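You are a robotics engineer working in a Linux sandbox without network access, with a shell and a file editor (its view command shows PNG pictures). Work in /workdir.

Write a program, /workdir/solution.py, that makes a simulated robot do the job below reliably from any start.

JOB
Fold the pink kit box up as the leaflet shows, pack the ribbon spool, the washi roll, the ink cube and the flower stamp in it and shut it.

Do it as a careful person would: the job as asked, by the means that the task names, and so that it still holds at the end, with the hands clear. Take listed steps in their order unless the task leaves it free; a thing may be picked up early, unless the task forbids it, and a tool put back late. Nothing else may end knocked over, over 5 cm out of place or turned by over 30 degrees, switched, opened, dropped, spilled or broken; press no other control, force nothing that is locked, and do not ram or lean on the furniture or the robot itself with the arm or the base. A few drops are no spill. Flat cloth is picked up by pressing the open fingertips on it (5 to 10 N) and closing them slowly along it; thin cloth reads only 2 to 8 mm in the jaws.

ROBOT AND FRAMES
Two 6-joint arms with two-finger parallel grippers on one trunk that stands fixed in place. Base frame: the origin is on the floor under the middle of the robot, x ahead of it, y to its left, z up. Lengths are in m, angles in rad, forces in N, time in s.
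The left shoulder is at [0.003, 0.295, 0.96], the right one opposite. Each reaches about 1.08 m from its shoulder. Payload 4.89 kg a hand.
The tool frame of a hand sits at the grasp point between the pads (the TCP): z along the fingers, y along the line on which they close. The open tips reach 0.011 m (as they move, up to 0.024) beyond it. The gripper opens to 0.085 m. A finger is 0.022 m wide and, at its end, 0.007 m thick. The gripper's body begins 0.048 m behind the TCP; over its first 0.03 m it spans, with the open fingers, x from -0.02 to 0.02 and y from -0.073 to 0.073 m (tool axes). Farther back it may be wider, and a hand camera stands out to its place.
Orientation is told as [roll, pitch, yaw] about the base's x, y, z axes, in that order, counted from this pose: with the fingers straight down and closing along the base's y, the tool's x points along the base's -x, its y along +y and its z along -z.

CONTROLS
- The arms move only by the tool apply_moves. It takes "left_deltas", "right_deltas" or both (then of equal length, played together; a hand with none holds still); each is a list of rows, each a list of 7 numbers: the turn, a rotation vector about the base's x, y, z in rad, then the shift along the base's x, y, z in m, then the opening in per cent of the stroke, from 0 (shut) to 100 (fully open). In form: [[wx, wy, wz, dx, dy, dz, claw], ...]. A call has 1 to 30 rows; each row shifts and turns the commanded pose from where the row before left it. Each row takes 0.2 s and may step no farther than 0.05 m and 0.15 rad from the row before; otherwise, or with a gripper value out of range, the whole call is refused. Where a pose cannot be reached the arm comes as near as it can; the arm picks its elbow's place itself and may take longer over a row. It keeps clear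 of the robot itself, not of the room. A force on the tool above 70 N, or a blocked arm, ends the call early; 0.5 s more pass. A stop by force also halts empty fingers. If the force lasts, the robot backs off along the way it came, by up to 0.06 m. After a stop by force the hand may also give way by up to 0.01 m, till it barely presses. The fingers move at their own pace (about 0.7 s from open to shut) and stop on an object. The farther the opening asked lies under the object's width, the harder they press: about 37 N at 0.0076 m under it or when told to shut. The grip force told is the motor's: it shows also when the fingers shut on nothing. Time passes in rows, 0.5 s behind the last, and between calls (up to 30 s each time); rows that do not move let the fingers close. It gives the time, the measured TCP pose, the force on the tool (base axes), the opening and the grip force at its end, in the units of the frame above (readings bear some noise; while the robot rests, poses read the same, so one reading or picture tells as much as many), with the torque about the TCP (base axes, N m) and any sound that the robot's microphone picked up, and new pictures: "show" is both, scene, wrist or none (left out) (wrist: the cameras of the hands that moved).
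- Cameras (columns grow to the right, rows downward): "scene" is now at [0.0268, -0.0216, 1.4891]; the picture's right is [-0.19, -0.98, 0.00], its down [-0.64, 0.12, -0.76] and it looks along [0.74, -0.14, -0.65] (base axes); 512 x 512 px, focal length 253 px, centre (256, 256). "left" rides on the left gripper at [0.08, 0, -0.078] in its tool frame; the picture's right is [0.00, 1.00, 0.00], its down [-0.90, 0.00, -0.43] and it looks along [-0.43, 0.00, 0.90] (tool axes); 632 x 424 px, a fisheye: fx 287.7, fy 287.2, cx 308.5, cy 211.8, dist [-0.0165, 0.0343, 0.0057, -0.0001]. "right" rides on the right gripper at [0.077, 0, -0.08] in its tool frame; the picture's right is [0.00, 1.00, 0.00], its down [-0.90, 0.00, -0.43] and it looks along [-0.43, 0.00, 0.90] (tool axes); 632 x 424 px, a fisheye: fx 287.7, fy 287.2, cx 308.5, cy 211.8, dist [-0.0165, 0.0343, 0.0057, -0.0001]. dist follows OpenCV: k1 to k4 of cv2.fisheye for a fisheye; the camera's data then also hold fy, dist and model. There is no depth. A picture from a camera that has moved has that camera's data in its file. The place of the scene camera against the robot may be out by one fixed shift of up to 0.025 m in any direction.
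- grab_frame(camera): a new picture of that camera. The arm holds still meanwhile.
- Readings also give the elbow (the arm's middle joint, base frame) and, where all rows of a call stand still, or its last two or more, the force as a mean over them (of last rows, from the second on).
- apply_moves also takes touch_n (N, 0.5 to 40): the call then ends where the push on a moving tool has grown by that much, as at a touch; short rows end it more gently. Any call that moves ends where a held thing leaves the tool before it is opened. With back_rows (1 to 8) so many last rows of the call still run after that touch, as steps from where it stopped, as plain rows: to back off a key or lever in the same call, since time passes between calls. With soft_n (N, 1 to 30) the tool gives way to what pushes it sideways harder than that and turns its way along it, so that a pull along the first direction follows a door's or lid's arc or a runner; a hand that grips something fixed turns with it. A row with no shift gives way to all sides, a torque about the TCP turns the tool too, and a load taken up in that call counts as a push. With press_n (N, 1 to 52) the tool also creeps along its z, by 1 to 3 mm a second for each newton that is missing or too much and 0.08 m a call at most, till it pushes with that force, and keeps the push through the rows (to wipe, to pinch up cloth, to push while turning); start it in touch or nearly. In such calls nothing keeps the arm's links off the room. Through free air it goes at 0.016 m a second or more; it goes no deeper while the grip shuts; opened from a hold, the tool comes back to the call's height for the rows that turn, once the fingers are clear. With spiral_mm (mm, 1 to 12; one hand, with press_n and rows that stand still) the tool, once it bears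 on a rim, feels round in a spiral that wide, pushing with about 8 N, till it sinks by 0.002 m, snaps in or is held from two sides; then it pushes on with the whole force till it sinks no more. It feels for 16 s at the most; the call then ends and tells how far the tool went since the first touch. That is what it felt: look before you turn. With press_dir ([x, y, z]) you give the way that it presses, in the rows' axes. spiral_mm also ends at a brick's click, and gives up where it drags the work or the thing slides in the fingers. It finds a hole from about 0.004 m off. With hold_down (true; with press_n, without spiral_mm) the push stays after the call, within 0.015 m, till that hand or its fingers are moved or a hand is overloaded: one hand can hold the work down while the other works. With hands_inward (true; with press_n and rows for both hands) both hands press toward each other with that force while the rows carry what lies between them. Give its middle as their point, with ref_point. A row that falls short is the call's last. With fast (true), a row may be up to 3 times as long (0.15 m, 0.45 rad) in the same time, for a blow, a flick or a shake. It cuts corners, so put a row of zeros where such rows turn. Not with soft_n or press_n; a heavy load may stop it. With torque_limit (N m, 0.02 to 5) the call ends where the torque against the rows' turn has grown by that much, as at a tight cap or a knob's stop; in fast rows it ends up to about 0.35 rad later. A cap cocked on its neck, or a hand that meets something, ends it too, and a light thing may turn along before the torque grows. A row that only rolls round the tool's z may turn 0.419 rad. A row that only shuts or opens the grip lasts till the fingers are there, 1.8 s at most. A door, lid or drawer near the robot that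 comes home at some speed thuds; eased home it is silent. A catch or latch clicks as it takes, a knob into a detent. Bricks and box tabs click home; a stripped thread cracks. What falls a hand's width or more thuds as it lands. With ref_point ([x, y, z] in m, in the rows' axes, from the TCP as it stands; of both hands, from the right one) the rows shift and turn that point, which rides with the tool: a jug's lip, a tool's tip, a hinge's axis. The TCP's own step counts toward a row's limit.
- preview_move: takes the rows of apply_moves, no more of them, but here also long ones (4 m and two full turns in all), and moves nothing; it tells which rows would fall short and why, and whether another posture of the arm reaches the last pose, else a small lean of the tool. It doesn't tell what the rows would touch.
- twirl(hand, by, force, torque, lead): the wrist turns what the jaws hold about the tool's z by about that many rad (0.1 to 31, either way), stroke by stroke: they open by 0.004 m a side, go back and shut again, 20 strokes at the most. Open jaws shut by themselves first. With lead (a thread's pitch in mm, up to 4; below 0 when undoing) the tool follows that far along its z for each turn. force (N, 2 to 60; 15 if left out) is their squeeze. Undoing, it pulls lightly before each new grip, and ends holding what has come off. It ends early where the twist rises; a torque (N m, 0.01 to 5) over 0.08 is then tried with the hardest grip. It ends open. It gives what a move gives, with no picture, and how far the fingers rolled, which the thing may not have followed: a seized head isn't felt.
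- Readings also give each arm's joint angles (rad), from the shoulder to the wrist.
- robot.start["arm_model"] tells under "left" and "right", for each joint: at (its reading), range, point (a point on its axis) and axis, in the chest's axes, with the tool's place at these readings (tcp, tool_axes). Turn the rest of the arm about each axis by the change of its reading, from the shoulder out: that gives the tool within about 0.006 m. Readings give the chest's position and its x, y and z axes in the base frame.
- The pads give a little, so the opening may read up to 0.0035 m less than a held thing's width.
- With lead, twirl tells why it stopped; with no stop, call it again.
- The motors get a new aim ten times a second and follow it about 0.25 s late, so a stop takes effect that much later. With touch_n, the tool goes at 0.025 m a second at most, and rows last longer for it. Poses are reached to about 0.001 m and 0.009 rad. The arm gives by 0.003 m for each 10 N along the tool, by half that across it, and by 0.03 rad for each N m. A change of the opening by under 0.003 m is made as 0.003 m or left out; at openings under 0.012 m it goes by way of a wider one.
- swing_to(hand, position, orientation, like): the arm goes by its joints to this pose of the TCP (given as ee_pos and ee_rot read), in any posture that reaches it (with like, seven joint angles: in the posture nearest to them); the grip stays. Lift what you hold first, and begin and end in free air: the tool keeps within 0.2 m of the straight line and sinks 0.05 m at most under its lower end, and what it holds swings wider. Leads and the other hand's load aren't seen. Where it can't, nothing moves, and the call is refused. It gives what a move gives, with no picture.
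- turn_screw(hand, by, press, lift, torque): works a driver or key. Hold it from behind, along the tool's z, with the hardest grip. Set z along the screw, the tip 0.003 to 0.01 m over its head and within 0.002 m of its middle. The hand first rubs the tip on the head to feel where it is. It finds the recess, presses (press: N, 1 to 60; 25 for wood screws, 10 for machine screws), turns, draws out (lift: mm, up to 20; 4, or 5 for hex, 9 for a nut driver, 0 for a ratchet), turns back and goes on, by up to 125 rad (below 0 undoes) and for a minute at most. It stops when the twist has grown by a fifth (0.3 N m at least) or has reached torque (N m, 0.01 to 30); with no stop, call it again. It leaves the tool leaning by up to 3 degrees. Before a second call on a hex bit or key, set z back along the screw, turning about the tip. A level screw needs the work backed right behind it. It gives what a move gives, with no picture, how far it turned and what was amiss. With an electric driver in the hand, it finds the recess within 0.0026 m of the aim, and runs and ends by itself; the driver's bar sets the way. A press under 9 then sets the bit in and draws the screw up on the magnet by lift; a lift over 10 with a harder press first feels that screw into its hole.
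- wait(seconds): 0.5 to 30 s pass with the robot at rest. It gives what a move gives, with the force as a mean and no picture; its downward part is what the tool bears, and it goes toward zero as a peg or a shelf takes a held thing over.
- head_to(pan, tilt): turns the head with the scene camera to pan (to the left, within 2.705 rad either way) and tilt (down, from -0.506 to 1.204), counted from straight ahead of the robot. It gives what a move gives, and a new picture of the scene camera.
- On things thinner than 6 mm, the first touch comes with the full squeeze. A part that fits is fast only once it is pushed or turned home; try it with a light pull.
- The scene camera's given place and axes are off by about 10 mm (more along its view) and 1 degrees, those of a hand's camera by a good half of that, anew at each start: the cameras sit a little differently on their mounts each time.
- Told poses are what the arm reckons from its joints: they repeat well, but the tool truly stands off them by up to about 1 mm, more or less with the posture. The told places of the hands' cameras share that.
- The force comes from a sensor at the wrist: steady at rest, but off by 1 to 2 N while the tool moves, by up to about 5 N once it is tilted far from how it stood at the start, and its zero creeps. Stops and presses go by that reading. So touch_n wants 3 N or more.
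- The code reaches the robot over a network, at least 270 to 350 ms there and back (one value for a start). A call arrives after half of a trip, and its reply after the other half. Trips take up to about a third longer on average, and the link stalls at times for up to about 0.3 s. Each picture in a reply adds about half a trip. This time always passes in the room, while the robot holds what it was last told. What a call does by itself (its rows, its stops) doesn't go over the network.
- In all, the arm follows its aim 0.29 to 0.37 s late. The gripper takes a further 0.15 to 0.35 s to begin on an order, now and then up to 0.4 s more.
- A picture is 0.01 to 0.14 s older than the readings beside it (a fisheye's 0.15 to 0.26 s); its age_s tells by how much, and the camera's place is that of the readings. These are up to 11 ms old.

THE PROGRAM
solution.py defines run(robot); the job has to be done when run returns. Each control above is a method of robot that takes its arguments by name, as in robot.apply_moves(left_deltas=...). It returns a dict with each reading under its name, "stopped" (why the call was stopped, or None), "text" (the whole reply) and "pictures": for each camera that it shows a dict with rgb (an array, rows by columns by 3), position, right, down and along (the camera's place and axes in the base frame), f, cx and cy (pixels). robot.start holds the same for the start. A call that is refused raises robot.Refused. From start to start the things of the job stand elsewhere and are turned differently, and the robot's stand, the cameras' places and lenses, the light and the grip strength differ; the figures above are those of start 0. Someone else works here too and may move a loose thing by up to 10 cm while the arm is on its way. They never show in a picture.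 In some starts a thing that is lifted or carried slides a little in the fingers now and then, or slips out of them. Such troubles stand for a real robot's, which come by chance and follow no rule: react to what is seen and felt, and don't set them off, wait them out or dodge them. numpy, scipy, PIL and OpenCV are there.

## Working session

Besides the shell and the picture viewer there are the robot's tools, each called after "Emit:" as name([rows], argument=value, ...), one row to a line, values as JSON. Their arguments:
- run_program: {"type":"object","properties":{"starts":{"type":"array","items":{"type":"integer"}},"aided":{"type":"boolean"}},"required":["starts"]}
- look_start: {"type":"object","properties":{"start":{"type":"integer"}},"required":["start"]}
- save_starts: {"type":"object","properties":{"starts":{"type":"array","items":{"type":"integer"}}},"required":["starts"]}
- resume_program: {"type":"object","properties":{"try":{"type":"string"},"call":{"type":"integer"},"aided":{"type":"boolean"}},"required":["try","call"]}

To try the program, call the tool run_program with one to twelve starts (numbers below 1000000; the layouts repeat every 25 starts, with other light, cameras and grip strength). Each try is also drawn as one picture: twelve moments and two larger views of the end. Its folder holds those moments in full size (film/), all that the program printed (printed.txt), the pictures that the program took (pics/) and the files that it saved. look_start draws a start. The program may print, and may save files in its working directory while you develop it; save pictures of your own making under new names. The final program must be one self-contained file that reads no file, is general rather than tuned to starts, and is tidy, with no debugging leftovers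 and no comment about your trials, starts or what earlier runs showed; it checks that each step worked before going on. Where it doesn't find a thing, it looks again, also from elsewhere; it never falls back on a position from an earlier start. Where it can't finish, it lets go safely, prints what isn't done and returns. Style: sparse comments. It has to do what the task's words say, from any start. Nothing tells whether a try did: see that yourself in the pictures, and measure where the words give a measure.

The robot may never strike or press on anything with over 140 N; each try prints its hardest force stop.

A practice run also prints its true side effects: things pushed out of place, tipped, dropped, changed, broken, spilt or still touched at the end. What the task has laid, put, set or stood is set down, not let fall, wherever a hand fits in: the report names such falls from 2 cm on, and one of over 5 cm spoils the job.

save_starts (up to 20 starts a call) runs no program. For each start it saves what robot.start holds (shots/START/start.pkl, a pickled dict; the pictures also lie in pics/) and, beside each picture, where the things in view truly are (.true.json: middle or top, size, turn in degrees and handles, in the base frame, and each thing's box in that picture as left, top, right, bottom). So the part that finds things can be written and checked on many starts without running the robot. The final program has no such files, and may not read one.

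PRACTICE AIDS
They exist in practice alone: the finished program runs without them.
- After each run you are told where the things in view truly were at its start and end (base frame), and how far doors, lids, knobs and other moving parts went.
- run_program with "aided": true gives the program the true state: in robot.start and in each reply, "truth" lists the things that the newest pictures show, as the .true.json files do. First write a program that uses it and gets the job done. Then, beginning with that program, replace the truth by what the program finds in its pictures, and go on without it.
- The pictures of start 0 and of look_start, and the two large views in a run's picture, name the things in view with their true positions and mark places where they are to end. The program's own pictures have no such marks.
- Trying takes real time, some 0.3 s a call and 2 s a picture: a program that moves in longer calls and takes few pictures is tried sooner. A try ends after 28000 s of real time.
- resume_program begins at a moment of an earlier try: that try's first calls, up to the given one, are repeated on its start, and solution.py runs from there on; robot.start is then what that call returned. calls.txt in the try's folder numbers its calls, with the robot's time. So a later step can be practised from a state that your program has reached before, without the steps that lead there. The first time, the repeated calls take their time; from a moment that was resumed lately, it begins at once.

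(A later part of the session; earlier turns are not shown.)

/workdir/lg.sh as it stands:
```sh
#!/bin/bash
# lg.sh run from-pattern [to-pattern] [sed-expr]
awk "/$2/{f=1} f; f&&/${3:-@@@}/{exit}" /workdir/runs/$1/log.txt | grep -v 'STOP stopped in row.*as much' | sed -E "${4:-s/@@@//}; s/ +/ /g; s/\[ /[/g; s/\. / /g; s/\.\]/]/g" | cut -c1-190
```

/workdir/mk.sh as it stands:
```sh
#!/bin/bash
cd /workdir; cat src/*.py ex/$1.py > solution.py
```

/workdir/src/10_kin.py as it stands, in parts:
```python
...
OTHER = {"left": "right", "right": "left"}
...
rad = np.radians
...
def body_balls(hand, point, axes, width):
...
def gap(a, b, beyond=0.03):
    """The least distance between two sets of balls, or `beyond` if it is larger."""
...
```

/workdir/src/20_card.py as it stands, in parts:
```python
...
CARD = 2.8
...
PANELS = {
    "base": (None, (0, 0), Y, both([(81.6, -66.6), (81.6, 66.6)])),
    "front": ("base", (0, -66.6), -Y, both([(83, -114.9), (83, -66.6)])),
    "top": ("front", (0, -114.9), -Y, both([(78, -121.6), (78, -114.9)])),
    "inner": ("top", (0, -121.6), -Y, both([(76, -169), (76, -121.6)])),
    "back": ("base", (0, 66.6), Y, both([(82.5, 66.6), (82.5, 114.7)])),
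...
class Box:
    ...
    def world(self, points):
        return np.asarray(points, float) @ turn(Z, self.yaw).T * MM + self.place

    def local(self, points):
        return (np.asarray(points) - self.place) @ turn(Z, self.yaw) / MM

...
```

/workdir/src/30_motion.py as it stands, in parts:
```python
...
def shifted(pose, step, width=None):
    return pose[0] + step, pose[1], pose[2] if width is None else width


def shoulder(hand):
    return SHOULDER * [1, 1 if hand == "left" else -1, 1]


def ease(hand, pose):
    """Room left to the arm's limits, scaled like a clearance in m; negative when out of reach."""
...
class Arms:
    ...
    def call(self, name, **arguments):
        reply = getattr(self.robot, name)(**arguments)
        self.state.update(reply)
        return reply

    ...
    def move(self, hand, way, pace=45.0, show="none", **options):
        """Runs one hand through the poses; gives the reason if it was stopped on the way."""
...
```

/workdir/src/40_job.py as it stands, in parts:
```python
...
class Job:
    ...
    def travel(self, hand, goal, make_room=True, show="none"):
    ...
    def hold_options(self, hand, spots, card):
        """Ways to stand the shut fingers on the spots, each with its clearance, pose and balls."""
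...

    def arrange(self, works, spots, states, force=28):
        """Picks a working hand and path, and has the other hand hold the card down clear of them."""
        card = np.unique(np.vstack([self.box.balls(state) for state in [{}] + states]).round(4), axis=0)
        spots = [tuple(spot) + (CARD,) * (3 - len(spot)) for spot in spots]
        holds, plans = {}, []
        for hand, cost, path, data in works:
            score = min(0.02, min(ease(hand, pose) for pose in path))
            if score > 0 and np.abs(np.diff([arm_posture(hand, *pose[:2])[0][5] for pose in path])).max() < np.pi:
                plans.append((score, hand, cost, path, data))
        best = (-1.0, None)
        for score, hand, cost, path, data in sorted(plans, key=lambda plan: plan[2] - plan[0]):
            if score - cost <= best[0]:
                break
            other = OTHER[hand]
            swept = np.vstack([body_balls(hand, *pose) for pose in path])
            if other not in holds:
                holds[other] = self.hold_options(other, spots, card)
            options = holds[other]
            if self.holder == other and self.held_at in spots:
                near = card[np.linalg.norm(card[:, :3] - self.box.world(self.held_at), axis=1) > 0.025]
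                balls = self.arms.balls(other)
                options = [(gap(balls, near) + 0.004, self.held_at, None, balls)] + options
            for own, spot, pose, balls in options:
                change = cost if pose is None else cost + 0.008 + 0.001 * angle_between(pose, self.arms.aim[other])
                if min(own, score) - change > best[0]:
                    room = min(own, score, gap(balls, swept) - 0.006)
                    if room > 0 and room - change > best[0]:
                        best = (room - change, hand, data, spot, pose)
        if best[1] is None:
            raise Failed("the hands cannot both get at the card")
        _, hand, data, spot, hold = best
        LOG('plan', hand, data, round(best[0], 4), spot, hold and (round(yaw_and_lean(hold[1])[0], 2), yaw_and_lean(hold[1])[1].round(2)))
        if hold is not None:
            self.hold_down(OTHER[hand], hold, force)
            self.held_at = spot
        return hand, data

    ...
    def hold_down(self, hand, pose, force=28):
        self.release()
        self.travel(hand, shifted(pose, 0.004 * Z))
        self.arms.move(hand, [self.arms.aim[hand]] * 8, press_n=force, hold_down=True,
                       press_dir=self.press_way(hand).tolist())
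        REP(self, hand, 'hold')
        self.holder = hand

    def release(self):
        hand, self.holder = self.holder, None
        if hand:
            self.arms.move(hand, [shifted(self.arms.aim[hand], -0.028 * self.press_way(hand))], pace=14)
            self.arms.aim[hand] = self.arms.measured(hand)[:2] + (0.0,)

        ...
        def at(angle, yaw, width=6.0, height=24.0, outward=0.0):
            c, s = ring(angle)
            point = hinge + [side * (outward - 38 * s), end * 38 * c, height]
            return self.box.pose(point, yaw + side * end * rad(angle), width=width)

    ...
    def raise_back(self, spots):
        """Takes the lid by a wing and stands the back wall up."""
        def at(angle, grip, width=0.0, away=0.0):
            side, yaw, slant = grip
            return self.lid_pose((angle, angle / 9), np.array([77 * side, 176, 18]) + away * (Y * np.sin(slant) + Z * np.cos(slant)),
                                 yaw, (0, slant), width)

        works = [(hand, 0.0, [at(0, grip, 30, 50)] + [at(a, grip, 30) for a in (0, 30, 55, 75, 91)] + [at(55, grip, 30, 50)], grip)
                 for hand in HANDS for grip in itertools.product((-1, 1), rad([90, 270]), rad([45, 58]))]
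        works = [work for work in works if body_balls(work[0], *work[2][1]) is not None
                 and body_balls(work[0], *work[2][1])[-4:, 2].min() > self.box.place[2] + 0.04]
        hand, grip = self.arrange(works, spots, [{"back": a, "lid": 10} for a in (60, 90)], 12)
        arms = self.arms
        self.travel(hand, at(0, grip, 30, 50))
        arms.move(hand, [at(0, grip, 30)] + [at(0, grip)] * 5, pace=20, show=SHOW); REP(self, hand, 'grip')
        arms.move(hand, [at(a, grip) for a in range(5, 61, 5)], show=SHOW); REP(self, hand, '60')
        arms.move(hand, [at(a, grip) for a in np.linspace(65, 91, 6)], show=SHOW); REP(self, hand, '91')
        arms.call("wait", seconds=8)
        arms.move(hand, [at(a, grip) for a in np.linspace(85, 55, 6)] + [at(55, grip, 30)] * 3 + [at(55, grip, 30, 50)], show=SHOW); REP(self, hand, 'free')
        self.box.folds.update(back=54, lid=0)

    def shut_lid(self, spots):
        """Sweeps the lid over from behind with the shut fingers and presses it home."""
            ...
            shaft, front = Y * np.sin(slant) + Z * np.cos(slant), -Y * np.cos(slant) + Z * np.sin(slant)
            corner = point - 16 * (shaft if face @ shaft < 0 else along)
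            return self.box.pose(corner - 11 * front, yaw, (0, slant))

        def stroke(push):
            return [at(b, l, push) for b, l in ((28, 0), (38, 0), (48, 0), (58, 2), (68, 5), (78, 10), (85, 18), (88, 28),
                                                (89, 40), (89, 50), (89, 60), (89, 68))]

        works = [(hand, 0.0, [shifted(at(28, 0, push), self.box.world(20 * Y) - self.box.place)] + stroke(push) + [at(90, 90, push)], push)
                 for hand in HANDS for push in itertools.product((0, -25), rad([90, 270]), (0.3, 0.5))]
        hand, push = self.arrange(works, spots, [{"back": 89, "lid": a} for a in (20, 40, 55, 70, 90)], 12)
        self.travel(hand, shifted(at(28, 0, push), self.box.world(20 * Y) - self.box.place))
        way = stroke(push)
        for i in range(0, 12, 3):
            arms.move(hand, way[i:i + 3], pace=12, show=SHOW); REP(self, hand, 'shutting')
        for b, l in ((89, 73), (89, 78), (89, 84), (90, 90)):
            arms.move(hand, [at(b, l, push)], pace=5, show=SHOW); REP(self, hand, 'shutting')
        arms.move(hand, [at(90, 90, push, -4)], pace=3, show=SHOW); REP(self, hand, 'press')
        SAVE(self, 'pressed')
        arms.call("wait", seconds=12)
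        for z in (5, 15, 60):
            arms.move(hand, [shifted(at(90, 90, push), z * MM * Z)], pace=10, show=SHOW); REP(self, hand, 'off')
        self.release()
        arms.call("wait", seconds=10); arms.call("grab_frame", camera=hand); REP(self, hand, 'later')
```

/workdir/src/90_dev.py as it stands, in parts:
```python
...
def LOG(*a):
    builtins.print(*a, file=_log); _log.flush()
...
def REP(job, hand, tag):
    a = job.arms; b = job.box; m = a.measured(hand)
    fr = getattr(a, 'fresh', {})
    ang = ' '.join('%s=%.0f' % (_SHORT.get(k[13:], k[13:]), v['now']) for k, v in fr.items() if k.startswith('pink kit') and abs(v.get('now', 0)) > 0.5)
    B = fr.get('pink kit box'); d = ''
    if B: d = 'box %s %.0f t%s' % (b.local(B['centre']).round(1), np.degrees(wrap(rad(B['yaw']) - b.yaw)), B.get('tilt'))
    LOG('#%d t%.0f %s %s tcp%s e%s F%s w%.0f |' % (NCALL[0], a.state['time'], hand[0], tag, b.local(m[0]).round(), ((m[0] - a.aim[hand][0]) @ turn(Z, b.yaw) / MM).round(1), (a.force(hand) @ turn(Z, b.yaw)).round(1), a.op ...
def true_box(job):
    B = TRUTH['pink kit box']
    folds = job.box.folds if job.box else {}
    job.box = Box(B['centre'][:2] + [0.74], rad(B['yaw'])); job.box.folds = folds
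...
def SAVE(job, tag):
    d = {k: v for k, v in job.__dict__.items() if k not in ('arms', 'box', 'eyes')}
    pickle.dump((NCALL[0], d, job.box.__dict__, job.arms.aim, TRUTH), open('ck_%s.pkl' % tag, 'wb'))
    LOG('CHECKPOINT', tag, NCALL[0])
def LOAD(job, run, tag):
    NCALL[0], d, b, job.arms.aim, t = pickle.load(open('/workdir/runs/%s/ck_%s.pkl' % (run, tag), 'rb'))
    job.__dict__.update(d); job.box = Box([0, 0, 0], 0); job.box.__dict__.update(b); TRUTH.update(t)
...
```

Emit:
resume_program(try="014_start37", call=76, aided=true)

```text
start 37: the program ran to its end; ended at 451 s after 60 calls; force stops 0; side effects: kit box lid is still touched; picture: runs/015_start37/film.png
truly, at the start (base frame, m): pink kit box middle [0.76, -0.028, 0.741], turned -8.0 degrees; ribbon spool middle [0.84, -0.351, 0.754], turned -171.0 degrees; pink kit box inside top [0.76, -0.027, 0.743], turned -8.0 degrees; washi roll middle [0.764, -0.359, 0.752], turned -171.0 degrees; ink cube middle [0.83, -0.266, 0.754], turned -176.0 degrees; flower stamp middle [0.757, -0.274, 0.754], turned -176.0 degrees; pink kit box left back ear middle [0.668, 0.075, 0.741], turned to 0.0 degrees (shut 90.0, open 0.0); pink kit box left side middle [0.655, -0.014, 0.741], turned to -0.0 degrees (shut 90.0, open 0.0); pink kit box left lid wing middle [0.69, 0.162, 0.741], turned to 0.0 degrees (shut 90.0, open 0.0); pink kit box left front ear middle [0.643, -0.106, 0.741], turned to -0.0 degrees (shut 90.0, open 0.0); pink kit box back wall middle [0.772, 0.062, 0.741], turned to -0.0 degrees (shut 90.0, open 0.0); pink kit box lid middle [0.784, 0.146, 0.741], turned to -0.0 degrees (shut 90.0, open 0.0); pink kit box lid flap middle [0.795, 0.226, 0.741], turned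 to 0.0 degrees (shut 90.0, open 0.0); pink kit box front wall middle [0.748, -0.118, 0.741], turned to -0.0 degrees (shut 90.0, open 0.0); pink kit box wall top middle [0.744, -0.146, 0.741], turned to -0.0 degrees (shut 90.0, open 0.0); pink kit box inner wall middle [0.74, -0.172, 0.741], turned to 0.0 degrees (shut 90.0, open 0.0)
truly, at the end (base frame, m): pink kit box middle [0.758, -0.03, 0.741], turned -7.0 degrees; ribbon spool middle [0.84, -0.351, 0.754], turned -171.0 degrees; washi roll middle [0.764, -0.359, 0.752], turned -171.0 degrees; ink cube middle [0.83, -0.266, 0.754], turned -176.0 degrees; flower stamp middle [0.757, -0.274, 0.754], turned -176.0 degrees; pink kit box lid flap middle [0.753, -0.071, 0.83], turned to 102.4 degrees (shut 90.0, open 0.0); pink kit box lid middle [0.761, -0.012, 0.819], turned to 67.2 degrees (shut 90.0, open 0.0); pink kit box wall top middle [0.75, -0.093, 0.79], turned to 83.5 degrees (shut 90.0, open 0.0); pink kit box inner wall middle [0.75, -0.089, 0.767], turned to 95.6 degrees (shut 90.0, open 0.0); pink kit box front wall middle [0.75, -0.097, 0.766], turned to 89.4 degrees (shut 90.0, open 0.0); pink kit box right lid wing middle [0.836, -0.034, 0.805], turned to 88.1 degrees (shut 90.0, open 0.0); pink kit box left lid wing middle [0.682, -0.013, 0.805], turned to 88.8 degrees (shut 90.0, open 0.0); pink kit box right side middle [0.84, -0.041, 0.766], turned to 88.9 degrees (shut 90.0, open 0.0); pink kit box left side middle [0.677, -0.02, 0.766], turned to 88.9 degrees (shut 90.0, open 0.0); pink kit box back wall middle [0.767, 0.038, 0.766], turned to 83.7 degrees (shut 90.0, open 0.0); pink kit box left back ear middle [0.712, 0.04, 0.766], turned to 89.1 degrees (shut 90.0, open 0.0)
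truly, parts that move: pink kit box left back ear turns from 90 (shut) to 0 (open) degrees: 0 at the start, -5.7 to 147.3 on the way, 89.1 at the end; pink kit box left side turns from 90 (shut) to 0 (open) degrees: -0 at the start, -0 to 137.3 on the way, 88.9 at the end; pink kit box left lid wing turns from 90 (shut) to 0 (open) degrees: 0 at the start, 0 to 150.7 on the way, 88.8 at the end; pink kit box left front ear turns from 90 (shut) to 0 (open) degrees: -0 at the start, -5.7 to 147.3 on the way, 89.6 at the end; pink kit box back wall turns from 90 (shut) to 0 (open) degrees: -0 at the start, -0.2 to 83.7 on the way, 83.7 at the end; pink kit box lid turns from 90 (shut) to 0 (open) degrees: -0 at the start, -0.3 to 80.9 on the way, 67.2 at the end; pink kit box lid flap turns from 90 (shut) to 0 (open) degrees: 0 at the start, 0 to 172 on the way, 102.4 at the end; pink kit box front wall turns from 90 (shut) to 0 (open) degrees: -0 at the start, -1.2 to 91.5 on the way, 89.4 at the end
```

```bash
cd /workdir && ./lg.sh 015_start37 'CHECKPOINT lid' '' 's/(Lbe|Rbe|Lfe|Rfe|top|in|fr)=[0-9]+//g'; grep -E 'over|free|SOUND|TXT' runs/015_start37/log.txt | head -8 | sed -E 's/(Lbe|Rbe|Lfe|Rfe|Ls|Rs)=[0-9]+//g; s/ +/ /g' | cut -c1-170
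```

```text
CHECKPOINT lid 107
plan left (-1, np.float64(1.5707963267948966), np.float64(0.7853981633974483)) 0.0099 (0, -64.5, 51.1) (np.float64(2.46), array([0.62, -0.5 ]))
#110 t360 r hold tcp[7 -70 75] e[0 0 0] F[1.1 0.3 11.6] w0 | 
#112 t368 l grip tcp[-77 193 35] e[0.2 -0.2 -0.4] F[0.8 0.3 2.6] w3 | Lw=90 flap=102 Rs=89 Ls=89 box [1 0.2 2 ] 0 t0
#113 t372 l 60 tcp[-77 91 129] e[0 0.7 1 ] F[-1 3.5 0.9] w3 | Lw=90 lid=8 flap=102 Rs=89 box [1 0.2 2 ] 0 t0
#114 t374 l 91 tcp[-78 17 121] e[-0.8 -0.2 1.3] F[-1.6 3.4 2.8] w3 | Lw=90 lid=11 flap=102 Ls=89 box [0 0 1] 1 t0
#116 t387 l free tcp[-77 89 173] e[-0.3 0.2 0.1] F[-0.7 1.3 -0.3] w30 | Lw=89 Rs=89 flap=102 Ls=89 lid=1 box [1.1 -0.8 1 ] 0 t0
CHECKPOINT back 116
plan left (0, np.float64(1.5707963267948966), 0.3) -0.006 (45, -64.5, 51.1) (np.float64(1.94), array([0.29, -0.75]))
#119 t395 r hold tcp[49 -74 74] e[0 0 0] F[0.5 -0.2 13 ] w0 | 
#121 t401 l shutting tcp[-0 195 133] e[-0.2 0.1 0.4] F[0.1 0.8 1.3] w0 | flap=102 lid=1 Rs=89 Rw=88 Lw=89 box [0 0 2] 0 t0
#122 t404 l shutting tcp[0 100 176] e[0 0.1 0.6] F[-0.2 1.3 1.7] w0 | flap=102 lid=4 Rs=89 Rw=88 Lw=89 box [0 0 3] 0 t1
#123 t408 l shutting tcp[1 18 154] e[0.5 -0.5 1.2] F[0.7 1.4 2.5] w0 | flap=102 lid=37 Rw=88 Rs=89 Lw=89 box [0 0 3] 0 t2
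#124 t410 l shutting tcp[0 -12 121] e[0.4 1.2 8.1] F[-4.4 6.8 14.5] w0 | lid=61 flap=104 Rw=88 Rs=89 Lw=89 box [0 0 4] 0 t2
#125 t412 l shutting tcp[1 -13 120] e[0.9 3 16.2] F[-8 11.8 29.2] w0 | lid=62 flap=105 Rw=88 Rs=89 Lw=89 box [0 0 5] 0 t3
#126 t413 l shutting tcp[1 -14 120] e[1.1 4.4 24.7] F[-9.1 15.9 44.2] w0 | lid=62 flap=105 Rw=88 Rs=89 Lw=89 box [0.2 -1 5 ] 1 t3
#127 t415 l shutting tcp[1 -19 92] e[0.9 2 7.7] F[-2 8.1 15.1] w0 | lid=81 flap=142 Rw=88 Lw=89 Rs=89 box [0.2 -1 1 ] 1 t0
#128 t417 l shutting tcp[1 -19 91] e[0.8 3.3 20.4] F[-10.5 12.5 38.8] w0 | lid=81 flap=143 Rw=88 Lw=89 Rs=89 box [0.2 -1 1 ] 1 t0
#129 t419 l press tcp[1 -20 91] e[0.9 3.1 24.2] F[-9.2 12.4 44 ] w0 | lid=81 flap=145 Rw=88 Lw=89 Rs=89 box [0.3 -2 1 ] 1 t0
CHECKPOINT pressed 129
#131 t433 l off tcp[2 -20 91] e[1.6 2.4 15 ] F[-4.8 9.9 30 ] w0 | lid=81 flap=146 Rw=88 Lw=89 Rs=89 box [1.5 -2.8 1 ] 0 t0
#132 t435 l off tcp[2 -20 92] e[1.7 2.2 6 ] F[0.3 8.4 11.8] w0 | lid=81 flap=140 Rw=88 Lw=89 Rs=89 box [1.5 -2.8 1 ] 0 t0
#133 t437 l off tcp[-0 -23 132] e[-0 -0.9 0.7] F[-0.1 1.3 1.7] w0 | flap=102 lid=67 Rs=89 Lw=89 Ls=89 box [1.5 -2.8 1 ] 0 t0
#136 t450 l later tcp[0 -23 132] e[0.3 -0.7 0.7] F[0.4 1.3 1.7] w0 | flap=102 lid=67 Lw=89 Rs=89 Ls=89 box [0.3 -2 1 ] 2 t0
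 TXT heard: click, click
#86 t281 l over tcp[-27. 195. 35.] e[-0.4 0.1 2. ] F[-1.9 0.4 5.5] w61 | Lw=149 in=98 box [0. 0. 2.] -1 t0
#88 t292 l free tcp[-71. 195. 84.] e[-0.3 0.1 -0. ] F[-0.3 0.5 1.2] w61 | Lw=89 in=98 box [0. 0. 2.] -1 t0
#97 t314 l over tcp[ 27. 195. 35.] e[ 0.3 -0.2 2.4] F[0.4 0.7 5.7] w62 | Rw=148 Lw=89 in=98 box [-0.8 -1.1 2. ] 1 t0
#99 t324 l free tcp[ 72. 195. 84.] e[0.7 0.2 0.6] F[-0.2 0.3 0.2] w61 | Rw=88 Lw=89 in=98 box [-0.8 -1.1 2. ] 1 t0
#105 t342 l over tcp[ 40. 185. 27.] e[-0.4 -0.6 3. ] F[-0.8 1.1 7.4] w61 | Rw=88 flap=172 Lw=89 in=98 box [-0.9 -1.1 2. ] -1 t0
#107 t352 l free tcp[ 40. 231. 84.] e[-0.5 -0.3 0.4] F[0.2 0.3 0. ] w61 | Lw=89 flap=102 Rw=88 in=98 box [-0.9 -1.1 2. ] -1 t0
#116 t387 l free tcp[-77. 89. 173.] e[-0.3 0.2 0.1] F[-0.7 1.3 -0.3] w30 | top=81 in=98 fr=90 Lw=89 flap=102 lid=1 box [ 1.1 -0.8 1. ] 0 t0
```

View /workdir/runs/015_start37/film.png

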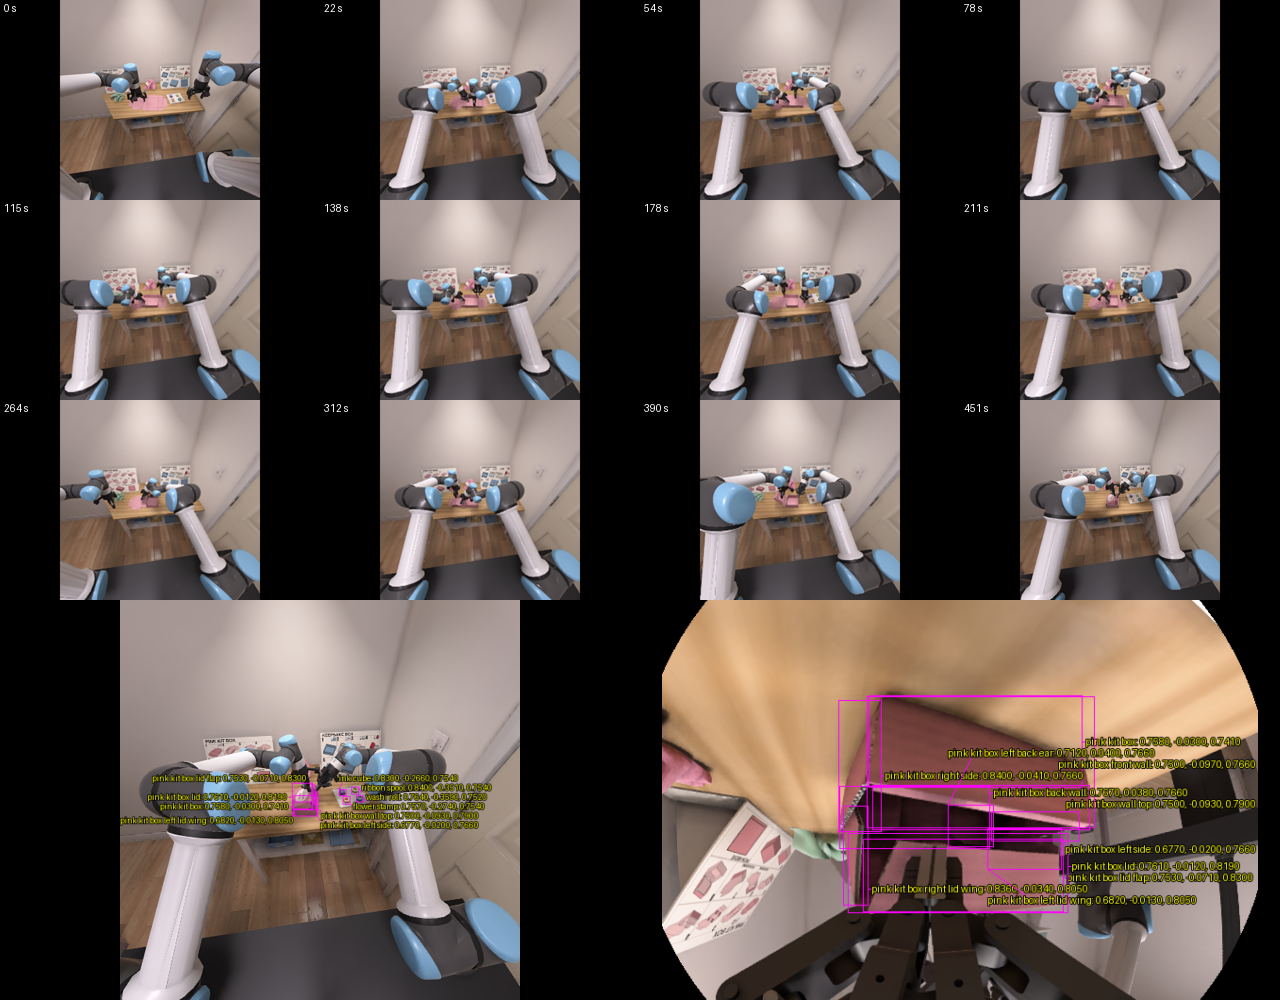

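```bash
cd /workdir && head -5 runs/015_start37/log.txt | cut -c1-200; ls runs/015_start37/pics | tail -32 | grep png | tr '\n' ' '; cat > mont.py <<'E'
import sys,cv2,numpy as np
out,cols,scale=sys.argv[1],int(sys.argv[2]),float(sys.argv[3]); ims=[]
for f in sys.argv[4:]:
    im=cv2.imread(f); im=cv2.resize(im,None,fx=scale,fy=scale,interpolation=cv2.INTER_AREA if scale<1 else cv2.INTER_CUBIC)
    cv2.putText(im,'/'.join(f.split('/')[-3::2])[-26:],(3,14),0,0.45,(0,255,255),1); ims.append(im)
h=max(i.shape[0] for i in ims); w=max(i.shape[1] for i in ims)
ims=[np.pad(i,((0,h-i.shape[0]),(0,w-i.shape[1]),(0,0))) for i in ims]
while len(ims)%cols: ims.append(ims[0]*0)
cv2.imwrite(out,np.vstack([np.hstack(ims[i:i+cols]) for i in range(0,len(ims),cols)]))
E
cd runs/015_start37/pics; L=$(ls *left.png | tail -14 | sed -n '3p;4p;6p;7p;9p;14p'); python3 /workdir/mont.py /workdir/v.png 2 1 $L
```

```text
plan left (array([-77., 195.,   0.]), -1) 0.0067 (30, 130, 2.8) (np.float64(1.43), array([-0.08, -0.54]))
#80 t266 r hold tcp[ 29. 126.  27.] e[0. 0. 0.] F[ 1.3  2.3 28.6] w0 |  
   STOP stopped in row 11 (left hand): the force on the tool changed by as much as was asked; the 
#82 t272 l touch -0.2 tcp[-94. 195.  22.] e[0. 0. 0.] F[-1.8  1.5  2.6] w61 |  
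#83 t274 l in tcp[-87. 195.  22.] e[-3.3  0.1  0.5] F[-7.2  1.5  3.4] w62 |  
148_left.png 149_left.png 151_left.png 157_left.png 158_left.png 159_left.png 160_left.png 161_left.png 163_left.png 164_left.png 165_left.png 166_left.png 168_left.png 169_left.png 171_left.png 174_left.png 
```

View /workdir/v.png

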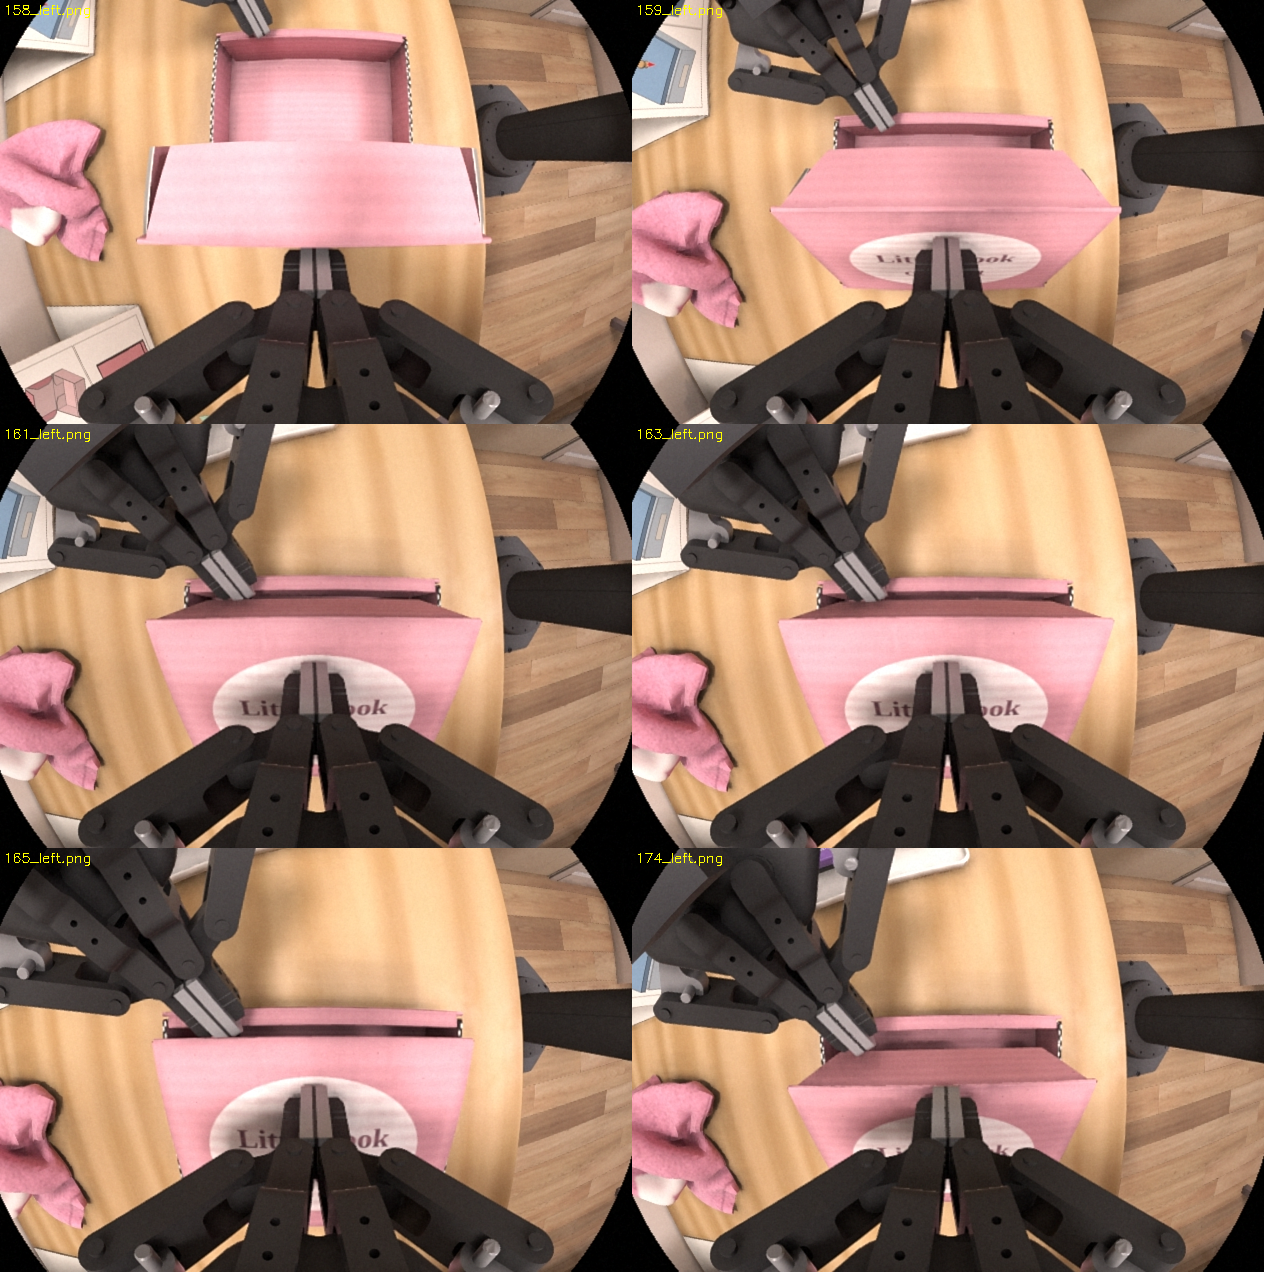

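```bash
cd /workdir && grep -n -B2 -A1 'click' runs/015_start37/log.txt | cut -c1-170; sed -n '75,78p;115,118p' runs/015_start37/calls.txt; python3 - <<'E'
p='src/40_job.py'; s=open(p).read()
s=s.replace('''    def arrange(self, works, spots, states, force=28):''','''    def pinch_options(self, hand):
        """Ways to hold the box by a side wall."""
        options = []
        for side, y, yaw, slant in itertools.product((-1, 1), (-30, -10), rad([90, 270]), (0.3, 0.55, 0.8)):
            pose = self.box.pose((81.6 * side, y, 28), yaw, (0, -slant))
            score = min(ease(hand, pose), ease(hand, backed(pose, 0.06)))
            if score > 0:
                options.append((score, "wall", pose, body_balls(hand, pose[0], pose[1], 24)))
        return options

    def arrange(self, works, spots, states):''')
s=s.replace('''        spots = [tuple(spot) + (CARD,) * (3 - len(spot)) for spot in spots]
''','''        spots = [spot if spot == "wall" else (*spot, CARD) for spot in spots]
''')
s=s.replace('''                holds[other] = self.hold_options(other, spots, card)
''','''                holds[other] = self.pinch_options(other) if "wall" in spots else self.hold_options(other, spots, card)
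''')
s=s.replace('''                near = card[np.linalg.norm(card[:, :3] - self.box.world(self.held_at), axis=1) > 0.025]
                balls = self.arms.balls(other)
                options = [(gap(balls, near) + 0.004, self.held_at, None, balls)] + options
''','''                balls, own = self.arms.balls(other), 0.02
                if self.held_at != "wall":
                    own = gap(balls, card[np.linalg.norm(card[:, :3] - self.box.world(self.held_at), axis=1) > 0.025]) + 0.004
                options = [(own, self.held_at, None, balls)] + options
''')
s=s.replace('''            self.hold_down(OTHER[hand], hold, force)
''','''            (self.pinch_wall if spot == "wall" else self.hold_down)(OTHER[hand], hold)
''')
s=s.replace('''    def release(self):
        hand, self.holder = self.holder, None
        if hand:
''','''    def pinch_wall(self, hand, pose):
        self.release()
        self.travel(hand, backed(pose, 0.055, 26))
        self.arms.move(hand, [backed(pose, 0, 26)] + [pose] * 5, pace=20)
        REP(self, hand, 'pinch')
        self.holder = hand

    def release(self):
        hand, self.holder = self.holder, None
        if hand and self.held_at == "wall":
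            pose = self.arms.aim[hand]
            self.arms.move(hand, [backed(pose, 0, 20)] * 4 + [backed(pose, 0.07, 20)], pace=25)
        elif hand:
''')
s=s.replace("(60, 90)], 12)","(60, 90)])")
s=s.replace('''        works = [(hand, 0.0, [shifted(at(28, 0, push), self.box.world(20 * Y) - self.box.place)] + stroke(push) + [at(90, 90, push)], push)''','''        works = [(hand, 0.0, [shifted(at(28, 0, push), self.box.world(20 * Y) - self.box.place)] + stroke(push)[:8], push)''')
s=s.replace("(20, 40, 55, 70, 90)], 12)","(20, 40, 55, 70, 90)])")
s=s.replace('''        for i in range(0, 12, 3):
            arms.move(hand, way[i:i + 3], pace=12, show=SHOW); REP(self, hand, 'shutting')
''','''        for i in range(0, 12, 2):
            if i == 8:
                self.release(); arms.call("grab_frame", camera="scene"); REP(self, hand, 'released')
            arms.move(hand, way[i:i + 2], pace=12, show=SHOW); REP(self, hand, 'shutting')
''')
s=s.replace("for z in (5, 15, 60):","for z in (5, 15, 40, 110):")
open(p,'w').write(s)
p='src/30_motion.py'; s=open(p).read()
s=s.replace('''def shoulder(hand):''','''def backed(pose, distance, width=None):
    return shifted(pose, -distance * pose[1][:, 2], width)


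def shoulder(hand):''')
open(p,'w').write(s)
E
cat > ex/f4.py <<'E'

def experiment(job):
    global SHOW
    SHOW='both'
    if os.getcwd().startswith('/tmp'):
        true_box(job); job.box.folds.update({k:85 for k in PANELS if k[0] in ('side','front ear','back ear','wing')}); job.box.folds.update(front=90,top=90,inner=90,flap=90)
    else: LOAD(job,'015_start37','lid')
    job.raise_back(['wall'])
    true_box(job); SAVE(job,'back')
    job.shut_lid(['wall'])
E
./mk.sh f4 && python3 fake.py 12 && grep -E 'plan|FAKE|Error|Failed|line' /tmp/fake_start12/log.txt | cut -c1-200
```

```text
5-#83 t274 l in tcp[-87. 195.  22.] e[-3.3  0.1  0.5] F[-7.2  1.5  3.4] w62 |  
6-#84 t275 l in tcp[-85. 195.  21.] e[-4.3  0.4 -0.1] F[-13.2   2.6   4.4] w62 |  
7:   TXT heard: click, click
8-#85 t279 l arc tcp[-64. 195.  57.] e[-2.7  0.4  3.2] F[-8.2  4.1  8.3] w62 | Lw=62 Rbe=86 Lbe=86 Rs=89 Ls=89 in=98 box [0. 0. 2.] -1 t0
75 250.6 s apply_moves
76 252.2 s apply_moves
77 255.4 s apply_moves
78 259.1 s apply_moves
115 383.4 s wait
116 387.2 s apply_moves
117 389.9 s apply_moves
118 392.5 s apply_moves
  File "solution.py", line 711, in run
  File "solution.py", line 721, in experiment
  File "solution.py", line 617, in raise_back
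  File "solution.py", line 451, in arrange
    raise Failed("the hands cannot both get at the card")
Failed: the hands cannot both get at the card
```

```bash
cd /workdir && python3 - <<'E'
p='src/40_job.py'; s=open(p).read()
i=s.index("    def pinch_options"); j=s.index("    def arrange")
s=s[:i]+'''    def pinch_options(self, hand, card):
        """Ways to hold the box by its front wall or a side."""
        grips = [(np.array([x, -63.3, 28]), X) for x in (-48, 0, 48)]
        grips += [(np.array([81.6 * side, y, 28]), Y) for side in (-1, 1) for y in (-30, 0)]
        options = []
        for spot, along in grips:
            near = card[np.abs((self.box.local(card[:, :3]) - spot) @ np.cross(along, Z)) + (card[:, 2] > self.box.place[2] + 0.055) * 9 > 8]
            for twist, slant in itertools.product((0, np.pi), (0, -0.4, 0.4, -0.8, 0.8)):
                pose = self.box.pose(spot, along[1] * np.pi / 2 + twist, slant * along[:2])
                score = min(ease(hand, pose), ease(hand, backed(pose, 0.07)))
                if score > 0:
                    balls = body_balls(hand, pose[0], pose[1], 24)
                    options.append((min(score, gap(balls, near)), "wall", pose, balls))
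        return [option for option in options if option[0] > 0]

'''+s[j:]
s=s.replace("self.pinch_options(other) if","self.pinch_options(other, card) if")
s=s.replace("""                if self.held_at != "wall":
""","""                if self.held_at == "wall":
                    own = gap(balls, card[card[:, 2] > self.box.place[2] + 0.055])
                else:
""")
s=s.replace("""[{"back": 89, "lid": a} for a in (20, 40, 55, 70, 90)])""","""[{"back": 89, "lid": a} for a in (0, 15, 30)])""")
s=s.replace("LOG('plan', hand, data, round(best[0], 4), spot, hold and (","LOG('plan', hand, data, round(best[0], 4), spot, hold and (self.box.local(hold[0]).round(), ")
open(p,'w').write(s)
E
./mk.sh f4 && python3 fake.py 12 && grep -E 'plan|FAKE|Error|Failed|line' /tmp/fake_start12/log.txt | sed 's/np.float64//g'| cut -c1-200
```

```text
  File "solution.py", line 718, in run
  File "solution.py", line 728, in experiment
  File "solution.py", line 624, in raise_back
  File "solution.py", line 458, in arrange
    raise Failed("the hands cannot both get at the card")
Failed: the hands cannot both get at the card
```

```bash
cd /workdir && sed -i "s/job.raise_back(\['wall'\])/job.raise_back([(x,y) for x in (-45,0,45) for y in (-20,10)])/" ex/f4.py && ./mk.sh f4 && python3 fake.py 12 9 && grep -E 'plan|FAKE|Error|Failed|line' /tmp/fake_start{12,9}/log.txt | sed 's/np.float64//g'| cut -c1-200
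```

```text
/tmp/fake_start12/log.txt:  File "solution.py", line 718, in run
/tmp/fake_start12/log.txt:  File "solution.py", line 728, in experiment
/tmp/fake_start12/log.txt:  File "solution.py", line 624, in raise_back
/tmp/fake_start12/log.txt:  File "solution.py", line 458, in arrange
/tmp/fake_start12/log.txt:    raise Failed("the hands cannot both get at the card")
/tmp/fake_start12/log.txt:Failed: the hands cannot both get at the card
/tmp/fake_start9/log.txt:plan left (-1, (1.5707963267948966), (0.7853981633974483)) -0.0081 (0, -20, 2.8) (array([  5., -23.,  30.]), (-1.5), array([ 0.38, -0.4 ]))
/tmp/fake_start9/log.txt:plan left (0, (1.5707963267948966), 0.3) -0.0055 wall (array([-82., -17.,  45.]), (1.29), array([-0.22, -0.77]))
```

```bash
cd /workdir && cat > ex/f4.py <<'E'

def experiment(job):
    global SHOW
    SHOW='both'
    if os.getcwd().startswith('/tmp'):
        true_box(job); job.box.folds.update({k:85 for k in PANELS if k[0] in ('side','front ear','back ear','wing')}); job.box.folds.update(front=90,top=90,inner=90,flap=90,back=45)
    else: LOAD(job,'015_start37','back')
    job.box.folds['back']=45
    job.shut_lid(['wall'])
E
./mk.sh f4 && python3 fake.py 12 9 && grep -E 'plan|FAKE|Error|Failed|line' /tmp/fake_start{12,9}/log.txt | sed 's/np.float64//g'| cut -c1-200
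```

```text
/tmp/fake_start12/log.txt:plan left (0, (1.5707963267948966), 0.3) -0.0041 wall (array([ 82., -17.,  45.]), (1.43), array([-0.11, -0.79]))
/tmp/fake_start9/log.txt:plan left (0, (1.5707963267948966), 0.3) -0.004 wall (array([-82., -17.,  45.]), (1.29), array([-0.22, -0.77]))
```

Emit:
resume_program(try="015_start37", call=116, aided=true)

```text
start 37: the program ran to its end; ended at 462 s after 24 calls; force stops 0; side effects: kit tray was pushed out of place; kit box lid is still touched; picture: runs/016_start37/film.png
truly, at the start (base frame, m): pink kit box middle [0.76, -0.028, 0.741], turned -8.0 degrees; ribbon spool middle [0.84, -0.351, 0.754], turned -171.0 degrees; pink kit box inside top [0.76, -0.027, 0.743], turned -8.0 degrees; washi roll middle [0.764, -0.359, 0.752], turned -171.0 degrees; ink cube middle [0.83, -0.266, 0.754], turned -176.0 degrees; flower stamp middle [0.757, -0.274, 0.754], turned -176.0 degrees; pink kit box left back ear middle [0.668, 0.075, 0.741], turned to 0.0 degrees (shut 90.0, open 0.0); pink kit box left side middle [0.655, -0.014, 0.741], turned to -0.0 degrees (shut 90.0, open 0.0); pink kit box left lid wing middle [0.69, 0.162, 0.741], turned to 0.0 degrees (shut 90.0, open 0.0); pink kit box left front ear middle [0.643, -0.106, 0.741], turned to -0.0 degrees (shut 90.0, open 0.0); pink kit box back wall middle [0.772, 0.062, 0.741], turned to -0.0 degrees (shut 90.0, open 0.0); pink kit box lid middle [0.784, 0.146, 0.741], turned to -0.0 degrees (shut 90.0, open 0.0); pink kit box lid flap middle [0.795, 0.226, 0.741], turned to 0.0 degrees (shut 90.0, open 0.0); pink kit box front wall middle [0.748, -0.118, 0.741], turned to -0.0 degrees (shut 90.0, open 0.0); pink kit box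 wall top middle [0.744, -0.146, 0.741], turned to -0.0 degrees (shut 90.0, open 0.0); pink kit box inner wall middle [0.74, -0.172, 0.741], turned to 0.0 degrees (shut 90.0, open 0.0)
truly, at the end (base frame, m): pink kit box middle [0.781, -0.277, 0.748], turned 11.0 degrees; ribbon spool middle [0.856, -0.462, 0.754], turned -168.0 degrees; pink kit box inside top [0.781, -0.275, 0.75], turned 11.0 degrees; washi roll middle [0.781, -0.474, 0.752], turned -169.0 degrees; ink cube middle [0.842, -0.377, 0.754], turned -173.0 degrees; flower stamp middle [0.77, -0.39, 0.754], turned -174.0 degrees; pink kit box right lid wing middle [0.83, -0.114, 0.815], turned to 86.7 degrees (shut 90.0, open 0.0); pink kit box lid flap middle [0.745, -0.085, 0.847], turned to 102.3 degrees (shut 90.0, open 0.0); pink kit box lid middle [0.752, -0.121, 0.799], turned to 6.5 degrees (shut 90.0, open 0.0); pink kit box right back ear middle [0.823, -0.201, 0.766], turned to 85.6 degrees (shut 90.0, open 0.0); pink kit box back wall middle [0.765, -0.191, 0.753], turned to 33.9 degrees (shut 90.0, open 0.0); pink kit box left lid wing middle [0.677, -0.142, 0.815], turned to 88.8 degrees (shut 90.0, open 0.0); pink kit box right side middle [0.861, -0.26, 0.772], turned to 89.8 degrees (shut 90.0, open 0.0); pink kit box left back ear middle [0.715, -0.221, 0.766], turned to 86.2 degrees (shut 90.0, open 0.0); pink kit box left side middle [0.7, -0.29, 0.772], turned to 88.7 degrees (shut 90.0, open 0.0); pink kit box wall top middle [0.792, -0.334, 0.803], turned to 80.8 degrees (shut 90.0, open 0.0)
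truly, parts that move: pink kit box left back ear turns from 90 (shut) to 0 (open) degrees: 0 at the start, 0 to 89.8 on the way, 86.2 at the end; pink kit box left side turns from 90 (shut) to 0 (open) degrees: -0 at the start, -0 to 88.8 on the way, 88.7 at the end; pink kit box left lid wing turns from 90 (shut) to 0 (open) degrees: 0 at the start, 0 to 150.7 on the way, 88.8 at the end; pink kit box left front ear turns from 90 (shut) to 0 (open) degrees: -0 at the start, -0 to 89.6 on the way, 89.6 at the end; pink kit box back wall turns from 90 (shut) to 0 (open) degrees: -0 at the start, -0.2 to 90.5 on the way, 33.9 at the end; pink kit box lid turns from 90 (shut) to 0 (open) degrees: -0 at the start, -0.3 to 23.9 on the way, 6.5 at the end; pink kit box lid flap turns from 90 (shut) to 0 (open) degrees: 0 at the start, 0 to 172 on the way, 102.3 at the end; pink kit box front wall turns from 90 (shut) to 0 (open) degrees: -0 at the start, -0 to 89.5 on the way, 89.5 at the end
```

```bash
cd /workdir; ./lg.sh 016_start37 'plan' '' 's/(Lbe|Rbe|Lfe|Rfe|top|in|fr|Ls|Rs)=[0-9]+//g'
```

```text
plan left (0, np.float64(1.5707963267948966), 0.3) -0.0035 wall (array([82., -17., 45]), np.float64(1.41), array([-0.13, -0.79]))
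#119 t397 r pinch tcp[81 -17 45] e[-0.1 0.2 0.4] F[0.5 -1.3 0.4] w3 | 
#121 t403 l shutting tcp[-0 215 110] e[-0.4 -0.2 -0.1] F[0.4 0.2 0.8] w0 | flap=102 Lw=89 Rw=88 box [-0.2 1 2 ] 0 t0
#122 t406 l shutting tcp[-0 168 153] e[-0.2 0.3 0.4] F[0.9 1.1 1.4] w0 | flap=102 lid=2 Lw=89 Rw=88 bk=58 box [-0.2 1 2 ] 0 t0
#123 t409 l shutting tcp[-1 99 175] e[-0.9 -0 0.3] F[-0 0.8 0.8] w0 | flap=102 lid=4 Rw=88 Lw=89 bk=82 box [0 0 2] 0 t0
#124 t411 l shutting tcp[-0 41 166] e[-0.2 0.2 0.3] F[-0.4 2.6 2.1] w0 | flap=102 lid=24 Rw=88 Lw=89 bk=90 box [0 0 2] 0 t0
#126 t414 l released tcp[-0 40 166] e[-0.1 -0.6 0.4] F[-0.1 1.4 2.5] w0 | flap=102 Rw=88 lid=10 bk=57 Lw=89 box [22.6 -116.9 1 ] 11 t0
#127 t417 l shutting tcp[-0 5 143] e[-0.2 0.1 2.5] F[-0.6 2.9 4.8] w0 | flap=102 Rw=88 lid=13 Lw=89 bk=60 box [22.6 -130.1 1 ] 15 t0
#128 t420 l shutting tcp[-0 -12 113] e[-0.3 0.5 0.8] F[-0 3.2 4 ] w0 | Rw=88 flap=102 lid=9 Lw=89 bk=43 box [36.1 -195.8 2 ] 15 t0
#129 t421 l shutting tcp[-1 -17 105] e[-0.6 -0.5 1 ] F[-0.5 3.3 3.2] w0 | Rw=88 flap=102 lid=9 Lw=89 bk=39 box [45 -207.5 2 ] 17 t0
#130 t423 l shutting tcp[-1 -19 96] e[-0.5 -0.2 0.7] F[-0.1 2.8 3.6] w0 | Rw=88 flap=102 lid=8 Lw=89 bk=36 box [51.7 -217.6 3 ] 18 t1
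#131 t425 l shutting tcp[-1 -21 85] e[-0.9 -0.4 0.9] F[0.7 0.8 2.5] w0 | Rw=88 flap=102 lid=7 Lw=89 bk=34 box [54.4 -228.3 4 ] 18 t2
#132 t427 l shutting tcp[-1 -23 71] e[-0.6 -0.7 0.6] F[0.3 0.7 1.8] w0 | Rw=88 flap=102 lid=7 Lw=89 bk=33 box [56.1 -239.2 10 ] 18 t7
#133 t429 l press tcp[-1 -23 68] e[-0.6 -0.5 0.9] F[0.2 0.3 2 ] w0 | Rw=88 flap=102 lid=7 Lw=89 bk=34 box [56.4 -241.1 12 ] 18 t9
CHECKPOINT pressed 133
#135 t444 l off tcp[-0 -23 76] e[-0.5 -0.5 0.5] F[-0.5 0.6 1.1] w0 | Rw=88 flap=102 lid=7 Lw=89 bk=34 box [56.6 -242.1 8 ] 18 t6
#136 t445 l off tcp[-1 -23 87] e[-0.6 -0.5 0.7] F[-0.2 0.7 1 ] w0 | Rw=88 flap=102 lid=7 Lw=89 bk=34 box [56.6 -242.1 8 ] 18 t6
#137 t447 l off tcp[-1 -23 111] e[-0.8 -0.3 0.2] F[-0.1 1.4 0.3] w0 | Rw=87 flap=102 lid=7 Lw=89 bk=34 box [59.7 -242.6 9 ] 19 t6
#138 t450 l off tcp[-1 -23 181] e[-0.7 -0.3 0.4] F[0.3 0.8 0.9] w0 | Rw=87 flap=102 lid=6 bk=34 Lw=89 box [61.7 -242.3 8 ] 20 t6
#140 t461 l later tcp[-1 -23 181] e[-0.6 -0.3 0.3] F[-0.4 0.4 0.9] w0 | Rw=87 flap=102 lid=6 bk=34 Lw=89 box [61.7 -242.3 8 ] 20 t6
```

```bash
cd /workdir && python3 - <<'E'
p='src/40_job.py'; s=open(p).read()
i=s.index("    def pinch_options"); j=s.index("    def arrange")
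s=s[:i]+'''    def fence_options(self, hand, card):
        """Ways to stand the open fingers against the outside of the front wall."""
        options = []
        for yaw, slant in itertools.product(rad([90, 270]), (0.35, 0.6, 0.85)):
            front = Y * np.cos(slant) + Z * np.sin(slant)
            pose = self.box.pose(np.array([0, -68.5, 38]) - 11 * front, yaw, (0, -slant), 85.0)
            score = min(ease(hand, pose), ease(hand, backed(pose, 0.05)))
            if score > 0:
                balls = body_balls(hand, *pose)
                options.append((min(score, gap(balls, card[card[:, 2] > self.box.place[2] + 0.07])), "fence", pose, balls))
        return [option for option in options if option[0] > 0]

'''+s[j:]
s=s.replace('"wall"','"fence"').replace("pinch_options","fence_options").replace("self.pinch_wall","self.set_fence")
i=s.index("    def pinch_wall"); j=s.index("    def release")
s=s[:i]+'''    def set_fence(self, hand, pose):
        self.release()
        self.travel(hand, backed(pose, 0.03))
        self.arms.move(hand, [pose], pace=10)
        REP(self, hand, 'fence')
        self.holder = hand

'''+s[j:]
s=s.replace("""            pose = self.arms.aim[hand]
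            self.arms.move(hand, [backed(pose, 0, 20)] * 4 + [backed(pose, 0.07, 20)], pace=25)
""","""            self.arms.move(hand, [backed(self.arms.aim[hand], 0.04)], pace=10)
""")
s=s.replace("""            if i == 8:
                self.release(); arms.call("grab_frame", camera="scene"); REP(self, hand, 'released')
""","")
s=s.replace("stroke(push)[:8], push)","stroke(push) + [at(90, 90, push)], push)").replace("for a in (0, 15, 30)])","for a in (0, 30, 50, 70)])")
s=s.replace("""        SAVE(self, 'pressed')
""","""        SAVE(self, 'pressed')
""")
open(p,'w').write(s)
E
sed -i "s/'wall'/'fence'/" ex/f4.py; ./mk.sh f4 && python3 fake.py 12 9 && grep -E 'plan|FAKE|Error|Failed|line' /tmp/fake_start{12,9}/log.txt | sed 's/np.float64//g'| cut -c1-200
```

```text
/tmp/fake_start12/log.txt:plan left (0, (1.5707963267948966), 0.5) 0.0105 fence (array([  0., -84.,  41.]), (1.43), array([-0.08, -0.59]))
/tmp/fake_start9/log.txt:plan left (0, (1.5707963267948966), 0.5) 0.0106 fence (array([  0., -84.,  41.]), (1.29), array([-0.17, -0.58]))
```

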